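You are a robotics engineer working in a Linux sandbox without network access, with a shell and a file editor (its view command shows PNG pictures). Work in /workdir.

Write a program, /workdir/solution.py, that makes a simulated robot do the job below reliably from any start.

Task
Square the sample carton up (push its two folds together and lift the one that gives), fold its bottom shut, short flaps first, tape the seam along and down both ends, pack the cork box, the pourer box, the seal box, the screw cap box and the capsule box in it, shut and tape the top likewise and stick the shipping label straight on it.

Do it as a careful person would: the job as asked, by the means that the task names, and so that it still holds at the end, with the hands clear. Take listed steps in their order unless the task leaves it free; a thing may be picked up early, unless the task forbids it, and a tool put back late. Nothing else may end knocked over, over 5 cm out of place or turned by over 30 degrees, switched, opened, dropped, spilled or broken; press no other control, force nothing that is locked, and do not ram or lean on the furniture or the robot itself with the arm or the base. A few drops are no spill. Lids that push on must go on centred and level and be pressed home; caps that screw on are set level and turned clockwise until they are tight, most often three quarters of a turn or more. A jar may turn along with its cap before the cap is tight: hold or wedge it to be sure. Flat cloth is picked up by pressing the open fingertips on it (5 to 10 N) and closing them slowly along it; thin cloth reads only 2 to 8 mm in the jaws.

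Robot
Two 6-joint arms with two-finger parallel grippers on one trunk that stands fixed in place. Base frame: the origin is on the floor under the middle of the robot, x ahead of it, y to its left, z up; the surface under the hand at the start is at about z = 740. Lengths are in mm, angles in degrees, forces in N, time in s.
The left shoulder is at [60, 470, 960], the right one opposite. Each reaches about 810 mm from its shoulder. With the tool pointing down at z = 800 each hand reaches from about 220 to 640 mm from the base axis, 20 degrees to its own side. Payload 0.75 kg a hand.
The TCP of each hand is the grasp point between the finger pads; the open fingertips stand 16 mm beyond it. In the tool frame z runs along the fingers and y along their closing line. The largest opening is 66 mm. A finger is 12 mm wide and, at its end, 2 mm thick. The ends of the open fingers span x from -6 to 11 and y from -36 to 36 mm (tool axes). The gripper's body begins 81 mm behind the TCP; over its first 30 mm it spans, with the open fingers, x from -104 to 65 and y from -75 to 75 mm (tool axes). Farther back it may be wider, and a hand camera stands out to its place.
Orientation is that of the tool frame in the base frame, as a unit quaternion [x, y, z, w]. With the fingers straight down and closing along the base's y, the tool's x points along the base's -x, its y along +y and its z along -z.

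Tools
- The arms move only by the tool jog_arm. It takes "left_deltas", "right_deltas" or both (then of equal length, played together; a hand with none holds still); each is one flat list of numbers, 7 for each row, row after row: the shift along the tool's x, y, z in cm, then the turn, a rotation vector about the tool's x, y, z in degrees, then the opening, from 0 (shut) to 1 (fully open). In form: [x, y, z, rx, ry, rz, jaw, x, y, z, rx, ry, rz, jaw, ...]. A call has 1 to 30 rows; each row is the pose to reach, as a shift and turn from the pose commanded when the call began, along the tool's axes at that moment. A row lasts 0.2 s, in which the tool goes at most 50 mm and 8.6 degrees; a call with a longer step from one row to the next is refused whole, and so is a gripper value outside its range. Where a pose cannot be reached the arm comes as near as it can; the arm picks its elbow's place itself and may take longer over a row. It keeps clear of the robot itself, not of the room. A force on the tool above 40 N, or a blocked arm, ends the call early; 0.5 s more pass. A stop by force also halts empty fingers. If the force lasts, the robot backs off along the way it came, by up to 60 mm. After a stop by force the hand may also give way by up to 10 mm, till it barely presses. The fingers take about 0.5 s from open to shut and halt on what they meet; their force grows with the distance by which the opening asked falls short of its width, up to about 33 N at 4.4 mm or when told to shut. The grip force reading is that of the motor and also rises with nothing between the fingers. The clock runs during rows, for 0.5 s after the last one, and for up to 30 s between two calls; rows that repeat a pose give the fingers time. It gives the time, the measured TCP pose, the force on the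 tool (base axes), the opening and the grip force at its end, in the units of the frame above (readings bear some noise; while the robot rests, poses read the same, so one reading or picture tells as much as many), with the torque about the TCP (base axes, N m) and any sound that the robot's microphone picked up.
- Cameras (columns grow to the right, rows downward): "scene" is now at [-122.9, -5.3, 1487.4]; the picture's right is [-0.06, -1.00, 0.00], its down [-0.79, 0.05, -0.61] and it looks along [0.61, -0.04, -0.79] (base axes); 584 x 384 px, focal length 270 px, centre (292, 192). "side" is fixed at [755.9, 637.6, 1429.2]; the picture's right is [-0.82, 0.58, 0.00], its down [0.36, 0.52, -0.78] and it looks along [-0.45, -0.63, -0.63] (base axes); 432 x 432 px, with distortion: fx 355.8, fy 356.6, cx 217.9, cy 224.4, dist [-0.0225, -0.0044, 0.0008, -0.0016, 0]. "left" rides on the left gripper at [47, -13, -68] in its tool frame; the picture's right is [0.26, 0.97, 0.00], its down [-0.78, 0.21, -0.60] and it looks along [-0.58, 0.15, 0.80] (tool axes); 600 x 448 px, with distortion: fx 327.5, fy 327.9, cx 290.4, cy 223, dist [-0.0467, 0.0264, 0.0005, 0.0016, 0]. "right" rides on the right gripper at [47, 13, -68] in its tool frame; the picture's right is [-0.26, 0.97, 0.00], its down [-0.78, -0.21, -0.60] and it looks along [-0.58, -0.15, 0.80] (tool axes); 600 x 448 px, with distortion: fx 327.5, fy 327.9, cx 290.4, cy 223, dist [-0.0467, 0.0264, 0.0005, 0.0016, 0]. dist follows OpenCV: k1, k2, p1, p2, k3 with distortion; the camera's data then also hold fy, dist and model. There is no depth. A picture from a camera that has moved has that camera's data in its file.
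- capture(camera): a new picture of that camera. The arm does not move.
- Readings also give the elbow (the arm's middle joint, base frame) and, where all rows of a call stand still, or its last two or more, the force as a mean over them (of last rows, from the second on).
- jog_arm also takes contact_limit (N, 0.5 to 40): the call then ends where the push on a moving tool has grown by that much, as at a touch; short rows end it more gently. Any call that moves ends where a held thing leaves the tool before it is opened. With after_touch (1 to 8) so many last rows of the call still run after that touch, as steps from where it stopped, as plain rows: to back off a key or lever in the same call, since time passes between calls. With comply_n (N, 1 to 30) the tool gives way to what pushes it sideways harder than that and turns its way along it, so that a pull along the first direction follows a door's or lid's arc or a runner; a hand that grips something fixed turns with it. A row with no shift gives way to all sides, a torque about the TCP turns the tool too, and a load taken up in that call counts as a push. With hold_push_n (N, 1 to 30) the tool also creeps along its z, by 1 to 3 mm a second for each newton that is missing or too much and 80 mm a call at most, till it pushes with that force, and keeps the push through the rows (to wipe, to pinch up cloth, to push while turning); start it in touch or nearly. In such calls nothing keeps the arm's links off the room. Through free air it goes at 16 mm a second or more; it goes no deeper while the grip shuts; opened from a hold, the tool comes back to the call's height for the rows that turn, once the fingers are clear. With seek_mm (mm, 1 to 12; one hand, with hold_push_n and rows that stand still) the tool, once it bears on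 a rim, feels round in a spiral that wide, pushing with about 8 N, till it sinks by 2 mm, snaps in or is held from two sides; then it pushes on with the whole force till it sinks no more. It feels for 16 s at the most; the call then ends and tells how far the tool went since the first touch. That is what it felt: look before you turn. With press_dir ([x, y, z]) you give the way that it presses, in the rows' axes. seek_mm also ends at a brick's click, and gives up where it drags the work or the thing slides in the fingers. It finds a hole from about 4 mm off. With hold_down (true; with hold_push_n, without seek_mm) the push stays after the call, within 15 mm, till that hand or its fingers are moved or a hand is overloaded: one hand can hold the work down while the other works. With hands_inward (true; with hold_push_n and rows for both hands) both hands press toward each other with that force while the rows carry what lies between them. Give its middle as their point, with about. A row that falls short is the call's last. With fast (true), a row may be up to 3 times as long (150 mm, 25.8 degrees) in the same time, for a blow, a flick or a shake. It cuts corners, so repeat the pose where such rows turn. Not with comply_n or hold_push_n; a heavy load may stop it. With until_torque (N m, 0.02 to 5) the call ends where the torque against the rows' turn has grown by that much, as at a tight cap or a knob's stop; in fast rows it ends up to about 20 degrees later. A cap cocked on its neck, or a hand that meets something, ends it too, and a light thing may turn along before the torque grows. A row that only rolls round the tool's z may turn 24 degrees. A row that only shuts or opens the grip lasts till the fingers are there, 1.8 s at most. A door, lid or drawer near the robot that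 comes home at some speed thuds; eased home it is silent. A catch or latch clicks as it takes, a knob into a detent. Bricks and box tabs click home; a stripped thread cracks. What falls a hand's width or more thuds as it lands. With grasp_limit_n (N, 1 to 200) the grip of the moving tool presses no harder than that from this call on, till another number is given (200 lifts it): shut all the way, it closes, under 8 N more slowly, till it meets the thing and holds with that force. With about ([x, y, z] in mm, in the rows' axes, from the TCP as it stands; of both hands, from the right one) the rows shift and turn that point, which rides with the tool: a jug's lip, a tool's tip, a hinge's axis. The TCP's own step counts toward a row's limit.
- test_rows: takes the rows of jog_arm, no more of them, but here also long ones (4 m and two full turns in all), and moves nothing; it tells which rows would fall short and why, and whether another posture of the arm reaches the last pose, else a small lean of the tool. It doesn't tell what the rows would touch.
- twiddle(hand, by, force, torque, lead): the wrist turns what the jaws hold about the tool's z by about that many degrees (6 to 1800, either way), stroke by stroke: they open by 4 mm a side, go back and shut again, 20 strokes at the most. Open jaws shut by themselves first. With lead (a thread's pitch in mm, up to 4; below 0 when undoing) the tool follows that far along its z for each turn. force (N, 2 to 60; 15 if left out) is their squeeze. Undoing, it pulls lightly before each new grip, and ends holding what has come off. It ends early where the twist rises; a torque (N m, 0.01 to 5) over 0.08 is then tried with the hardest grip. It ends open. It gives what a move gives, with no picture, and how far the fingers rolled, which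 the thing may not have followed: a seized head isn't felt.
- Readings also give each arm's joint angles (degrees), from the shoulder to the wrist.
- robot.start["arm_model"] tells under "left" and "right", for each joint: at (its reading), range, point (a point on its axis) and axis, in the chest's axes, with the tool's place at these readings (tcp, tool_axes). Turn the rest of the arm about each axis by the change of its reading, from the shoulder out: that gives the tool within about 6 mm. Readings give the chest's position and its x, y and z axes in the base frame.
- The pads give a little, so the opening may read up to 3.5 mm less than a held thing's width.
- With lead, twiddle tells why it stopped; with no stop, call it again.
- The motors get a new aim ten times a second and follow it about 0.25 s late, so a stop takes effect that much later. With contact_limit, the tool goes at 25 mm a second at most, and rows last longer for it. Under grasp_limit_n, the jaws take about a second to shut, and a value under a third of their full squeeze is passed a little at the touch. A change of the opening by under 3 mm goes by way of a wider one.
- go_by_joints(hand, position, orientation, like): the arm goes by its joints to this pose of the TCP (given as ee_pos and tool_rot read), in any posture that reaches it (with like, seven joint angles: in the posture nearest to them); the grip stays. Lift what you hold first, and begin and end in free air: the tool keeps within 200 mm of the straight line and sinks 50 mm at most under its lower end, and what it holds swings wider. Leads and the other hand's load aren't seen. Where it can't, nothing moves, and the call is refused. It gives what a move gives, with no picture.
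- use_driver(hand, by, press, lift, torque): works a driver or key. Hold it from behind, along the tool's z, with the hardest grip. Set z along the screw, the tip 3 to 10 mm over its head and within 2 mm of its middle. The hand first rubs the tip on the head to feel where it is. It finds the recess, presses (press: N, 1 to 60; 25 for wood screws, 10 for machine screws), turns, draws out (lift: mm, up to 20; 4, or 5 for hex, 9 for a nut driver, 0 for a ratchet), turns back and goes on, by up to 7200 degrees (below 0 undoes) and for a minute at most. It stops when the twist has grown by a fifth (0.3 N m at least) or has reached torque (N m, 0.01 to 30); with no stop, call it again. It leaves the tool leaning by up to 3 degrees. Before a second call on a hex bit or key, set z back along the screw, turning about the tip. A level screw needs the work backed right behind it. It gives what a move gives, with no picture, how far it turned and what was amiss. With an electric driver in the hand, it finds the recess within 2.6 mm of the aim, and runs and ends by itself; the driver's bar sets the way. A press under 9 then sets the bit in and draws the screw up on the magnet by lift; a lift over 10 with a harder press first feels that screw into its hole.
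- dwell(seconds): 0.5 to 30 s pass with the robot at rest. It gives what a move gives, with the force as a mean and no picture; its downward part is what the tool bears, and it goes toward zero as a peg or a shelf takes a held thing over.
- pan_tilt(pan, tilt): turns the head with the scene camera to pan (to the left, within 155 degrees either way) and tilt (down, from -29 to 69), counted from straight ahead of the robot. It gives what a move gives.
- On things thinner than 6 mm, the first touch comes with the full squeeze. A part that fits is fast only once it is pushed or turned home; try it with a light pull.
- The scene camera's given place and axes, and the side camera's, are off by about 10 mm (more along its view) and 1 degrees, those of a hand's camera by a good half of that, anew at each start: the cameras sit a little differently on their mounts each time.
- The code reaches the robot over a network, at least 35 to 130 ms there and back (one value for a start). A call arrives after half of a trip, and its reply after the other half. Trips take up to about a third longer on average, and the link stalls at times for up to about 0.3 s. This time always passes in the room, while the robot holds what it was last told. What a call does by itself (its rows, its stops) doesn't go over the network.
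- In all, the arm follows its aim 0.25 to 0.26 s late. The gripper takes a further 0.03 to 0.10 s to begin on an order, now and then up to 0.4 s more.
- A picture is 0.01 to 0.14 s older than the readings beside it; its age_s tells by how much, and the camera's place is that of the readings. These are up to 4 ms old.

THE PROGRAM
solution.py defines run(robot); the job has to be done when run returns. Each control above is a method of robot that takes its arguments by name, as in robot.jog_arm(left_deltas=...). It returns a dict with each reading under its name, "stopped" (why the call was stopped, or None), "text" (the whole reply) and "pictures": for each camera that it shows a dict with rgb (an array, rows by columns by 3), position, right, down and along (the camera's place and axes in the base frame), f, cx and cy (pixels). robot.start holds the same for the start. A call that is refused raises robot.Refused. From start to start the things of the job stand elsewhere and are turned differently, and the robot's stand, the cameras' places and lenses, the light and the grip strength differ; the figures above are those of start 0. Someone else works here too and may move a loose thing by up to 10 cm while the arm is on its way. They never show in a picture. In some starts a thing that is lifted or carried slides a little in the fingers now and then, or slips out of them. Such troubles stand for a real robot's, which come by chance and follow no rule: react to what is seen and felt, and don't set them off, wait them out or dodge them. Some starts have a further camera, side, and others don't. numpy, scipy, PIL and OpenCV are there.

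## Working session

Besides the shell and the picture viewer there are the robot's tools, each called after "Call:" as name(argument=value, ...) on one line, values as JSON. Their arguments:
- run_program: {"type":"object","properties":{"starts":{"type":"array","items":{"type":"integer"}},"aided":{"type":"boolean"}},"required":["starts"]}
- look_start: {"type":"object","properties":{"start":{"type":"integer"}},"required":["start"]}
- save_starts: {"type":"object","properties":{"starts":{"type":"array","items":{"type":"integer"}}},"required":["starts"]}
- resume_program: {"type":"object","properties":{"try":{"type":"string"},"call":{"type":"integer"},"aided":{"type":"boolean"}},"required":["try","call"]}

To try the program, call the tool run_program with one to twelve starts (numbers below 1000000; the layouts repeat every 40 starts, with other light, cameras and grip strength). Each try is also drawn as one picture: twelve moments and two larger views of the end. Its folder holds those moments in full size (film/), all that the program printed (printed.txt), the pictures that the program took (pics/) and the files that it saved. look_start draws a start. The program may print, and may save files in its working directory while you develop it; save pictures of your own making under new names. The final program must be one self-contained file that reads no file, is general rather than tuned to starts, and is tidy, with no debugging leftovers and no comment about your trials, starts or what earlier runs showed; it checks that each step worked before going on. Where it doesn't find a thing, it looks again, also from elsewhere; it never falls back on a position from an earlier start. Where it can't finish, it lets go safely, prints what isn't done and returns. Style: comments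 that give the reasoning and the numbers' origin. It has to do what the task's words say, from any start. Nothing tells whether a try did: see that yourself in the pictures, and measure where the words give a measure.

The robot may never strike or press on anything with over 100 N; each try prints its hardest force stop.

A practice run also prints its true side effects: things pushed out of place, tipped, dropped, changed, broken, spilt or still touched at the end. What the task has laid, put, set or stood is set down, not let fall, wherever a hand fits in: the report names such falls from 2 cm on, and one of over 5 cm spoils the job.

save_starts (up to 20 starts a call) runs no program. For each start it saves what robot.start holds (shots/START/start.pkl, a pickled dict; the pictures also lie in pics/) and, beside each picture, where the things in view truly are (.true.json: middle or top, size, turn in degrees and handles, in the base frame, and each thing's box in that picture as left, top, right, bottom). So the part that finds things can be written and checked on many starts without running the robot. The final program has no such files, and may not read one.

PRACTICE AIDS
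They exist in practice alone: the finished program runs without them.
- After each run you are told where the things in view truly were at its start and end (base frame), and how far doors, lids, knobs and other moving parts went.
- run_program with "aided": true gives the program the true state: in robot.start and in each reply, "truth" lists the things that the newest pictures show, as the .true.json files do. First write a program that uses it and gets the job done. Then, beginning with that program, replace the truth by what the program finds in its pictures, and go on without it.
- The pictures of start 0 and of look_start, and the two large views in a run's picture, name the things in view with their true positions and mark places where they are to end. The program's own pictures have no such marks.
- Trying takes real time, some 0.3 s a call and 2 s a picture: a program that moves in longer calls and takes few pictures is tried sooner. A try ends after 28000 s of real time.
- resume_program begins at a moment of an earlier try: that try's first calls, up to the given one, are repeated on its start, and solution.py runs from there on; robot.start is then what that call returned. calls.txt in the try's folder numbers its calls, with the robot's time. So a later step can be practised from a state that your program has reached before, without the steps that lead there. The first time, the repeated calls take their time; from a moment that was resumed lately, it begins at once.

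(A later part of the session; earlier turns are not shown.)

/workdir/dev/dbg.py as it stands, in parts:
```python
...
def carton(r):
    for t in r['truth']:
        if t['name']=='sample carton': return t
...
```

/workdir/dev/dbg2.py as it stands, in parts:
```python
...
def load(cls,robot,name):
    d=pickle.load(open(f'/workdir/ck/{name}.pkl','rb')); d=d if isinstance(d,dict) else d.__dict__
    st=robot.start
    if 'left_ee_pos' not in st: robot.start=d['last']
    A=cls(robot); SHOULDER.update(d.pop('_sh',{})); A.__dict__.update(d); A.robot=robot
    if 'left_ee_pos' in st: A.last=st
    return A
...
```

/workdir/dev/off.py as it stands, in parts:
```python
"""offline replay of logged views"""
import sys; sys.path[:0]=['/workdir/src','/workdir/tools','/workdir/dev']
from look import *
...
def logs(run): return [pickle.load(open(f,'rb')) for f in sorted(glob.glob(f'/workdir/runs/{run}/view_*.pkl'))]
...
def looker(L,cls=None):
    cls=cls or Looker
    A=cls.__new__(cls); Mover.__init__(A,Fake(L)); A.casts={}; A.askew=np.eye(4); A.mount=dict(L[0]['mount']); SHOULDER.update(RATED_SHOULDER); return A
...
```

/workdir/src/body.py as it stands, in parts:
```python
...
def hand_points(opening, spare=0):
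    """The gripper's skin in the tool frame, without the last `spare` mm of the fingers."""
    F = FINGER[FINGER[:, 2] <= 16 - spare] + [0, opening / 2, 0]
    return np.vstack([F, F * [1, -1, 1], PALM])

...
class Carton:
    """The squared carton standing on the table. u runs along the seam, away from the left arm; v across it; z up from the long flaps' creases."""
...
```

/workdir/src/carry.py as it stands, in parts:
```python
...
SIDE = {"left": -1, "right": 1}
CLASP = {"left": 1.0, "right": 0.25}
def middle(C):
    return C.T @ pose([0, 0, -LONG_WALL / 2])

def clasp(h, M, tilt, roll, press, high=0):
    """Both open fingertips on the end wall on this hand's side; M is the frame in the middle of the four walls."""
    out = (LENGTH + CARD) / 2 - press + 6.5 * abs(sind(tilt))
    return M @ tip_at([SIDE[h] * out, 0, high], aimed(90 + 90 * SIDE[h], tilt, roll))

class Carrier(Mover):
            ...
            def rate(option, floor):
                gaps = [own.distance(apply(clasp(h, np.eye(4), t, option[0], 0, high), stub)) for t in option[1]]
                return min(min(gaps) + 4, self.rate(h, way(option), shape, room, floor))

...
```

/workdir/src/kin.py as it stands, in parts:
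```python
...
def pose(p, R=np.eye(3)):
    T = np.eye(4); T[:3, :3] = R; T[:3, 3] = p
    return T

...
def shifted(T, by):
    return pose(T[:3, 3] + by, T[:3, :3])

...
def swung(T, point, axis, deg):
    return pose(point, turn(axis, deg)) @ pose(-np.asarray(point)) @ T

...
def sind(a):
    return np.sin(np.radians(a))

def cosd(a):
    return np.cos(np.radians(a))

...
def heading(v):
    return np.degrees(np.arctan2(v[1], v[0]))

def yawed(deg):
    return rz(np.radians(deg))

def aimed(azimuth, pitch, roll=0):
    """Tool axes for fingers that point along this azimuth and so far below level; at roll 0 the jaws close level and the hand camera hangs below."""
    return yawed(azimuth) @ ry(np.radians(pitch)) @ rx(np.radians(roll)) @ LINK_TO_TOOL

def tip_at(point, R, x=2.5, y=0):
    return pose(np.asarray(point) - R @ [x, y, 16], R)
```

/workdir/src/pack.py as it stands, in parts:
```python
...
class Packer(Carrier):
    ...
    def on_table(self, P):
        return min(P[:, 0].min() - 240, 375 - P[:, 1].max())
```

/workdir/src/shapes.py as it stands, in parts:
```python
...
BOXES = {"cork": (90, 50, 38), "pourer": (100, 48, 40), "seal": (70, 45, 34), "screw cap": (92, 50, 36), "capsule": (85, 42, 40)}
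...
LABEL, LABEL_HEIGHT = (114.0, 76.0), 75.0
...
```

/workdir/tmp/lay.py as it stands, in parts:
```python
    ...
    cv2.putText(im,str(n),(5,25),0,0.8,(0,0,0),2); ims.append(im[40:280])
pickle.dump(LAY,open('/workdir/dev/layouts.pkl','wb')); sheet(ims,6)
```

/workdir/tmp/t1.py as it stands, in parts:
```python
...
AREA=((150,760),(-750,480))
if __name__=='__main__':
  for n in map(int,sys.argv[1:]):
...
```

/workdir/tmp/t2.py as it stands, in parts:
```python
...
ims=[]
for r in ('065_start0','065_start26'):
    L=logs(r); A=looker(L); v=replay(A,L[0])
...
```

View /workdir/tmp/a.png

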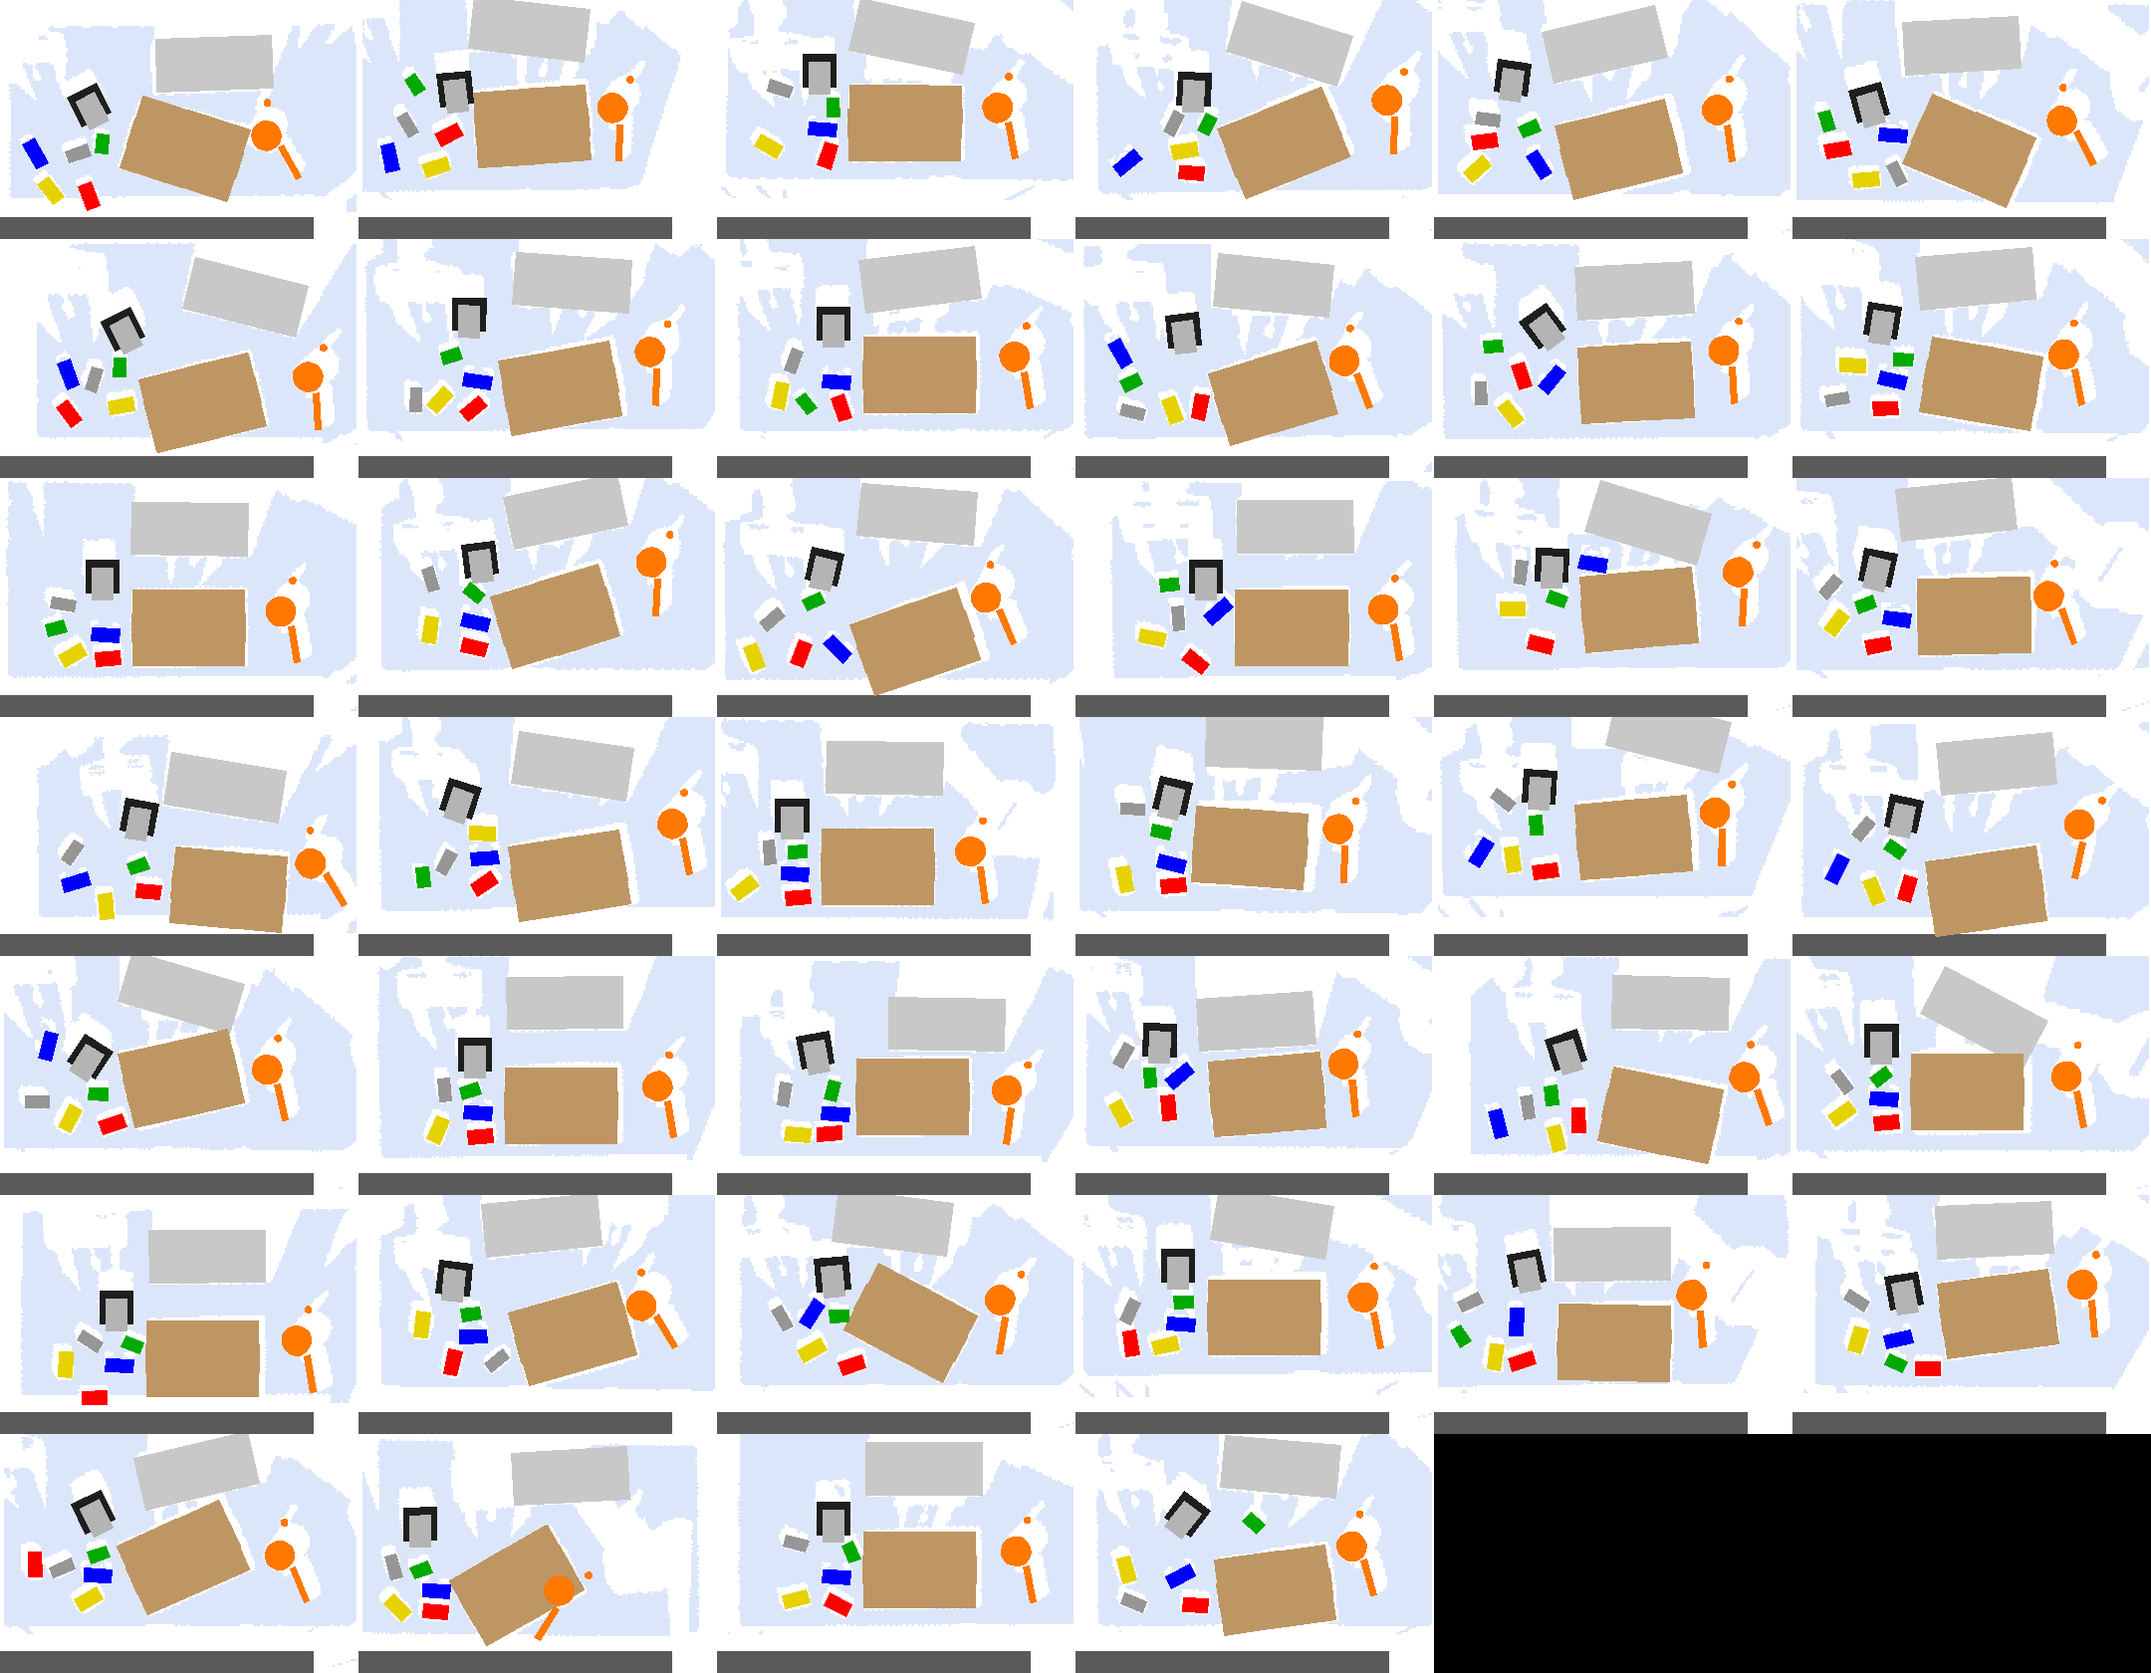

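```bash
cd /workdir; cat >> src/shapes.py <<'E'

def gun_frame(x):
    return on_table(x, 29) @ pose([0, 0, 0], np.diag([1, -1, -1]))

def bulk(name, x):
    """The blocks that a thing at (x, y, yaw) fills."""
    T = on_table(x)
    if name in BOXES:
        return [(on_table(x, BOXES[name][2] / 2), BOXES[name])]
    if name == "gun":
        return [(gun_frame(x) @ B, size) for B, size in GUN]
    if name == "label":
        return [(T @ pose([26, 0, 37.5]), [120, 122, 75]), (T @ pose([0, 0, 73]), [*LABEL, 4])]
    if name == "leaflet":
        return [(T @ pose([0, 0, 0], ry(np.radians(26))) @ pose([45, 0, 152]), [94, 426, 304])]
    return [(T @ pose([85, 0, 7]), [412, 273, 14])]
E
cat > src/square.py <<'E'
from pack import *

HINGE = 3.7
# (angle of the short walls, roll of the carton onto its lower inner fold)
OPENING = [(2, 0), (9, 0), (20, 0), (32, 0), (47, 0), (62, 0), (70, 5), (80, 11), (90, 17), (100, 23), (115, 32), (130, 42),
           (115, 32), (100, 22), (86, 12), (72, 4), (60, 0), (48, 0)]

def folds(angle, roll):
    R = ry(np.radians(roll))
    return {"left": [120, 0, HINGE] + R @ [-240, 0, 0], "right": [120, 0, HINGE] + R @ [170 * cosd(angle), 0, 170 * sind(angle)]}

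def at_fold(F, h, style, angle=2, roll=0, out=0, up=0):
    """The shut fingers' leading edge at this hand's fold, the hand leaning away from the carton."""
    v, tilt, lean, over = style
    if h == "left":
        R, edge = ry(-np.radians(max(tilt, angle - roll - 32))) @ aimed(0, 90, 180 * over), dict(x=9 if over else -1.5)
    else:
        R, edge = ry(np.radians(tilt)) @ aimed(90, 90, 180 * over), dict(y=2 if over else -2)
    R = rx(np.radians(lean)) @ R
    if h == "left":
        edge = dict(x=9 if R[0, 0] > 0 else -1.5)
    else:
        edge = dict(x=4, y=2 * np.sign(-R[0, 1]))
    return F @ tip_at(folds(angle, roll)[h] + [SIDE[h] * out, v, up], R, **edge)

def fold_way(F, h, style):
    return [at_fold(F, h, style, out=12, up=45), at_fold(F, h, style, out=10)] + [at_fold(F, h, style, *step) for step in OPENING]

FOLD_STYLES = {"left": [(21, lean, over) for lean in (0, 12, -12, 24) for over in (0, 1)], "right": [(30, 0, over) for over in (0, 1)]}

def lying_middle(F):
    return F @ pose([0, 0, HINGE + 85], rx(np.pi / 2))

SQUEEZE_AT = {"left": 122.0, "right": 138.0}

def squeezing(F, h, style, angle, press):
    """The clasp on the lying carton, whose short walls stand at this angle; the left hand's lower tip and the right hand's tips follow their walls."""
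    tilt, roll, pitch = style
    r = SQUEEZE_AT[h] - 33 * (h == "left")
    T = clasp(h, lying_middle(F), tilt, roll, press)
    T = swung(T, T[:3, 3] + 16 * T[:3, 2], F[:3, 1], -SIDE[h] * pitch)
    return shifted(T, F[:3, :3] @ [r * cosd(angle), 0, r * (sind(angle) - 1) + SQUEEZE_AT[h] - 85])

def rising(F, C):
    """The middle of the carton on its way from lying at F to standing as C."""
    a, b = lying_middle(F), middle(C)
    yaw = heading(F[:3, 0])
    frames = [a]
    for f, z in zip(np.linspace(0, 1, 11), (150, 168, 174, 176, 176, 176, 174, 170, 166, 160, 152)):
        g = np.clip(1.4 * f - 0.2, 0, 1)
        frames.append(pose([*(a[:2, 3] + g * (b[:2, 3] - a[:2, 3])), TABLE + z], yawed(yaw + g * (C.yaw - yaw)) @ rx(np.pi / 2 * (1 - f))))
    return frames + [b]

def raise_way(F, C, h, style, last_tilt):
    way = [squeezing(F, h, style, 48, -22)] + [squeezing(F, h, style, angle, press) for angle, press in ((58, 2), (66, 4), (75, 6), (83, 9), (90, 12.5))]
    frames = rising(F, C)
    for M, f in zip(frames[1:], np.linspace(0, 1, len(frames) - 1)):
        way.append(M @ inv(frames[0]) @ squeezing(F, h, (style[0] + f * (last_tilt - style[0]), *style[1:]), 90, 12.5))
    return way + [shifted(way[-1], 42 * SIDE[h] * C.u)]

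RAISE_STYLES = {h: [((tilt, roll, pitch), last) for pitch in pitches for tilt in (25, 10, 38, 0) for last in (30, 18, 42) for roll in (0, 180)]
                for h, pitches in (("left", (0,)), ("right", (0, 15, 30)))}
E
cat > tmp/t6.py <<'E'
import sys; sys.path[:0]=['/workdir/dev']
from off import *
from square import *
LAY=pickle.load(open('/workdir/dev/layouts.pkl','rb')); LAY[37]['gun']=np.array([600,-600,10.])
L=logs('065_start0'); A=looker(L)
def best(h,ways,shape,room):
    top=(-99,None)
    for o,w in ways:
        v=A.rate(h,w,shape,room,top[0])
        if v>top[0]: top=(v,o)
        if v>12: break
    return top
def rooms(n):
    A.things={k:bulk(k,LAY[n][k]) for k in ('gun','label','leaflet')}; return A.room()
def ev(n,x):
    room=rooms(n); F=on_table(x); out=[]
    for h in HANDS: out.append(best(h,(((v,*s),fold_way(F,h,(v,*s))) for v in (-10,-35) for s in FOLD_STYLES[h]),hand_points(0,20),room))
    C=Carton(370,-150,x[2],BOTTOM_UP)
    for h in HANDS: out.append(best(h,((o,raise_way(F,C,h,*o)) for o in RAISE_STYLES[h]),hand_points(66*CLASP[h]),room))
    return out
if __name__=='__main__':
    for n in range(40):
        print(n,LAY[n]['flat'].round(),*[f'{v:.0f}{o}'.replace(' ','') for v,o in ev(n,LAY[n]['flat'])])
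E
time python tmp/t6.py
```

```text
0 [ 426. -107. -108.] 9(-35,21,24,0) 10(-10,30,0,0) -0((25,180,0),30) 14((0,180,0),30)
1 [475. -61. -86.] 13(-10,21,12,0) -3(-35,30,0,0) 15((25,180,0),30) 15((25,180,0),30)
2 [ 494. -113.  -90.] 13(-10,21,12,0) 11(-35,30,0,0) 15((25,180,0),30) 20((25,180,0),30)
3 [ 389. -192.  -68.] 12(-10,21,-12,0) 15(-10,30,0,0) -0((0,180,0),18) 18((25,180,0),30)
4 [ 377. -104.  -76.] 13(-10,21,-12,0) 21(-35,30,0,0) 17((0,180,0),30) 20((25,180,0),30)
5 [ 426.  -79. -113.] 6(-35,21,24,0) -7(-10,30,0,0) -3((25,180,0),30) 3((0,180,0),18)
6 [ 325. -168.  -76.] 13(-10,21,-12,0) 5(-35,30,0,1) 12((0,180,0),18) 14((25,180,0),30)
7 [ 383. -165.  -80.] 15(-10,21,0,0) 7(-10,30,0,0) 18((0,180,0),30) 20((25,180,0),30)
8 [ 445. -165.  -90.] 13(-10,21,12,0) 22(-35,30,0,0) 13((25,180,0),30) 20((25,180,0),30)
9 [ 354. -151.  -73.] 13(-10,21,-12,0) -3(-35,30,0,1) 10((0,180,0),18) 19((38,180,0),30)
10 [ 414. -164.  -87.] 14(-10,21,0,0) 12(-35,30,0,0) 16((10,180,0),30) 20((25,180,0),30)
11 [ 428. -116. -100.] 14(-10,21,0,0) 21(-10,30,0,0) 17((25,180,0),30) 23((10,180,0),30)
12 [ 395. -115.  -90.] 16(-10,21,0,0) 14(-35,30,0,0) 10((25,180,0),30) 18((25,180,0),30)
13 [ 412. -148.  -73.] 13(-10,21,-12,0) 23(-10,30,0,0) 17((0,180,0),18) 20((25,180,0),30)
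14 [ 317. -156.  -71.] 9(-10,21,-12,1) -3(-10,30,0,1) 0((0,180,0),18) 20((25,180,0),30)
15 [ 395. -215.  -90.] 13(-35,21,12,0) 22(-35,30,0,0) 6((10,180,0),30) 19((25,180,0),30)
16 [ 454. -174.  -85.] 12(-10,21,12,0) 23(-10,30,0,0) 8((10,180,0),30) 23((25,180,0),30)
17 [437. -90. -89.] 16(-10,21,0,0) -3(-35,30,0,0) 16((25,180,0),30) 20((25,180,0),30)
18 [ 320. -260.  -95.] 11(-35,21,12,0) 23(-10,30,0,0) 10((10,180,0),30) 20((0,180,0),30)
19 [ 351. -196.  -81.] 14(-10,21,0,0) 23(-10,30,0,0) 17((0,180,0),30) 21((25,180,0),30)
20 [395. -15. -90.] 16(-10,21,0,0) 11(-35,30,0,0) 20((25,180,0),30) 20((25,180,0),30)
21 [471. -64. -94.] 13(-10,21,12,0) 6(-35,30,0,0) 19((25,180,0),30) 20((25,180,0),30)
22 [ 494. -155.  -85.] 13(-35,21,12,0) -3(-35,30,0,0) 11((25,180,0),30) 20((25,180,0),30)
23 [ 296. -134.  -82.] 13(-10,21,-12,0) 8(-35,30,0,0) 19((0,180,0),30) 16((10,180,0),30)
24 [475. -91. -77.] 16(-10,21,0,0) -18(-35,30,0,0) -0((0,180,0),30) 14((25,180,30),30)
25 [ 395. -165.  -90.] 15(-10,21,0,0) 23(-35,30,0,0) 6((10,180,0),30) 16((25,180,0),30)
26 [ 428. -141.  -90.] 15(-10,21,0,0) -10(-35,30,0,1) 12((25,180,0),30) 16((25,180,0),30)
27 [ 429. -126.  -85.] 16(-10,21,0,0) -3(-10,30,0,1) 18((10,180,0),30) 20((25,180,0),30)
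28 [ 379. -255. -102.] 9(-35,21,24,0) 23(-10,30,0,0) 7((25,180,0),30) 21((0,180,0),30)
29 [445. -65. -90.] 16(-10,21,0,0) 16(-35,30,0,0) 21((25,180,0),30) 20((25,180,0),30)
30 [ 345. -165.  -90.] 16(-10,21,0,0) 20(-35,30,0,0) 6((10,180,0),30) 14((10,180,0),30)
31 [ 411. -211.  -74.] 11(-10,21,0,1) -8(-35,30,0,1) 13((0,180,0),18) 16((38,180,0),30)
32 [ 515. -143. -118.] -71(-35,21,24,0) 22(-10,30,0,0) -66((38,0,0),42) 14((0,180,15),30)
33 [ 495. -115.  -90.] 13(-10,21,12,0) 23(-35,30,0,0) 15((25,180,0),30) 20((25,180,0),30)
34 [404. -85. -91.] 16(-10,21,0,0) -3(-10,30,0,0) 16((25,180,0),30) 23((25,180,0),30)
35 [ 496. -176.  -82.] 11(-35,21,12,1) 2(-35,30,0,0) -0((10,180,0),30) 18((25,180,0),30)
36 [ 456. -103.  -66.] 13(-10,21,-12,0) 11(-10,30,0,0) 3((38,0,0),42) 18((25,180,15),30)
37 [348. -17. -60.] 9(-10,21,-12,0) 23(-10,30,0,0) -29((25,180,0),30) 19((25,180,0),30)
38 [ 445. -165.  -90.] 13(-10,21,12,0) 23(-35,30,0,0) 13((25,180,0),30) 20((25,180,0),30)
39 [ 362. -155.  -82.] 15(-10,21,0,0) 5(-35,30,0,1) 13((10,180,0),30) 21((25,180,0),30)
real	0m4.889s
user	0m4.904s
sys	0m0.067s
```

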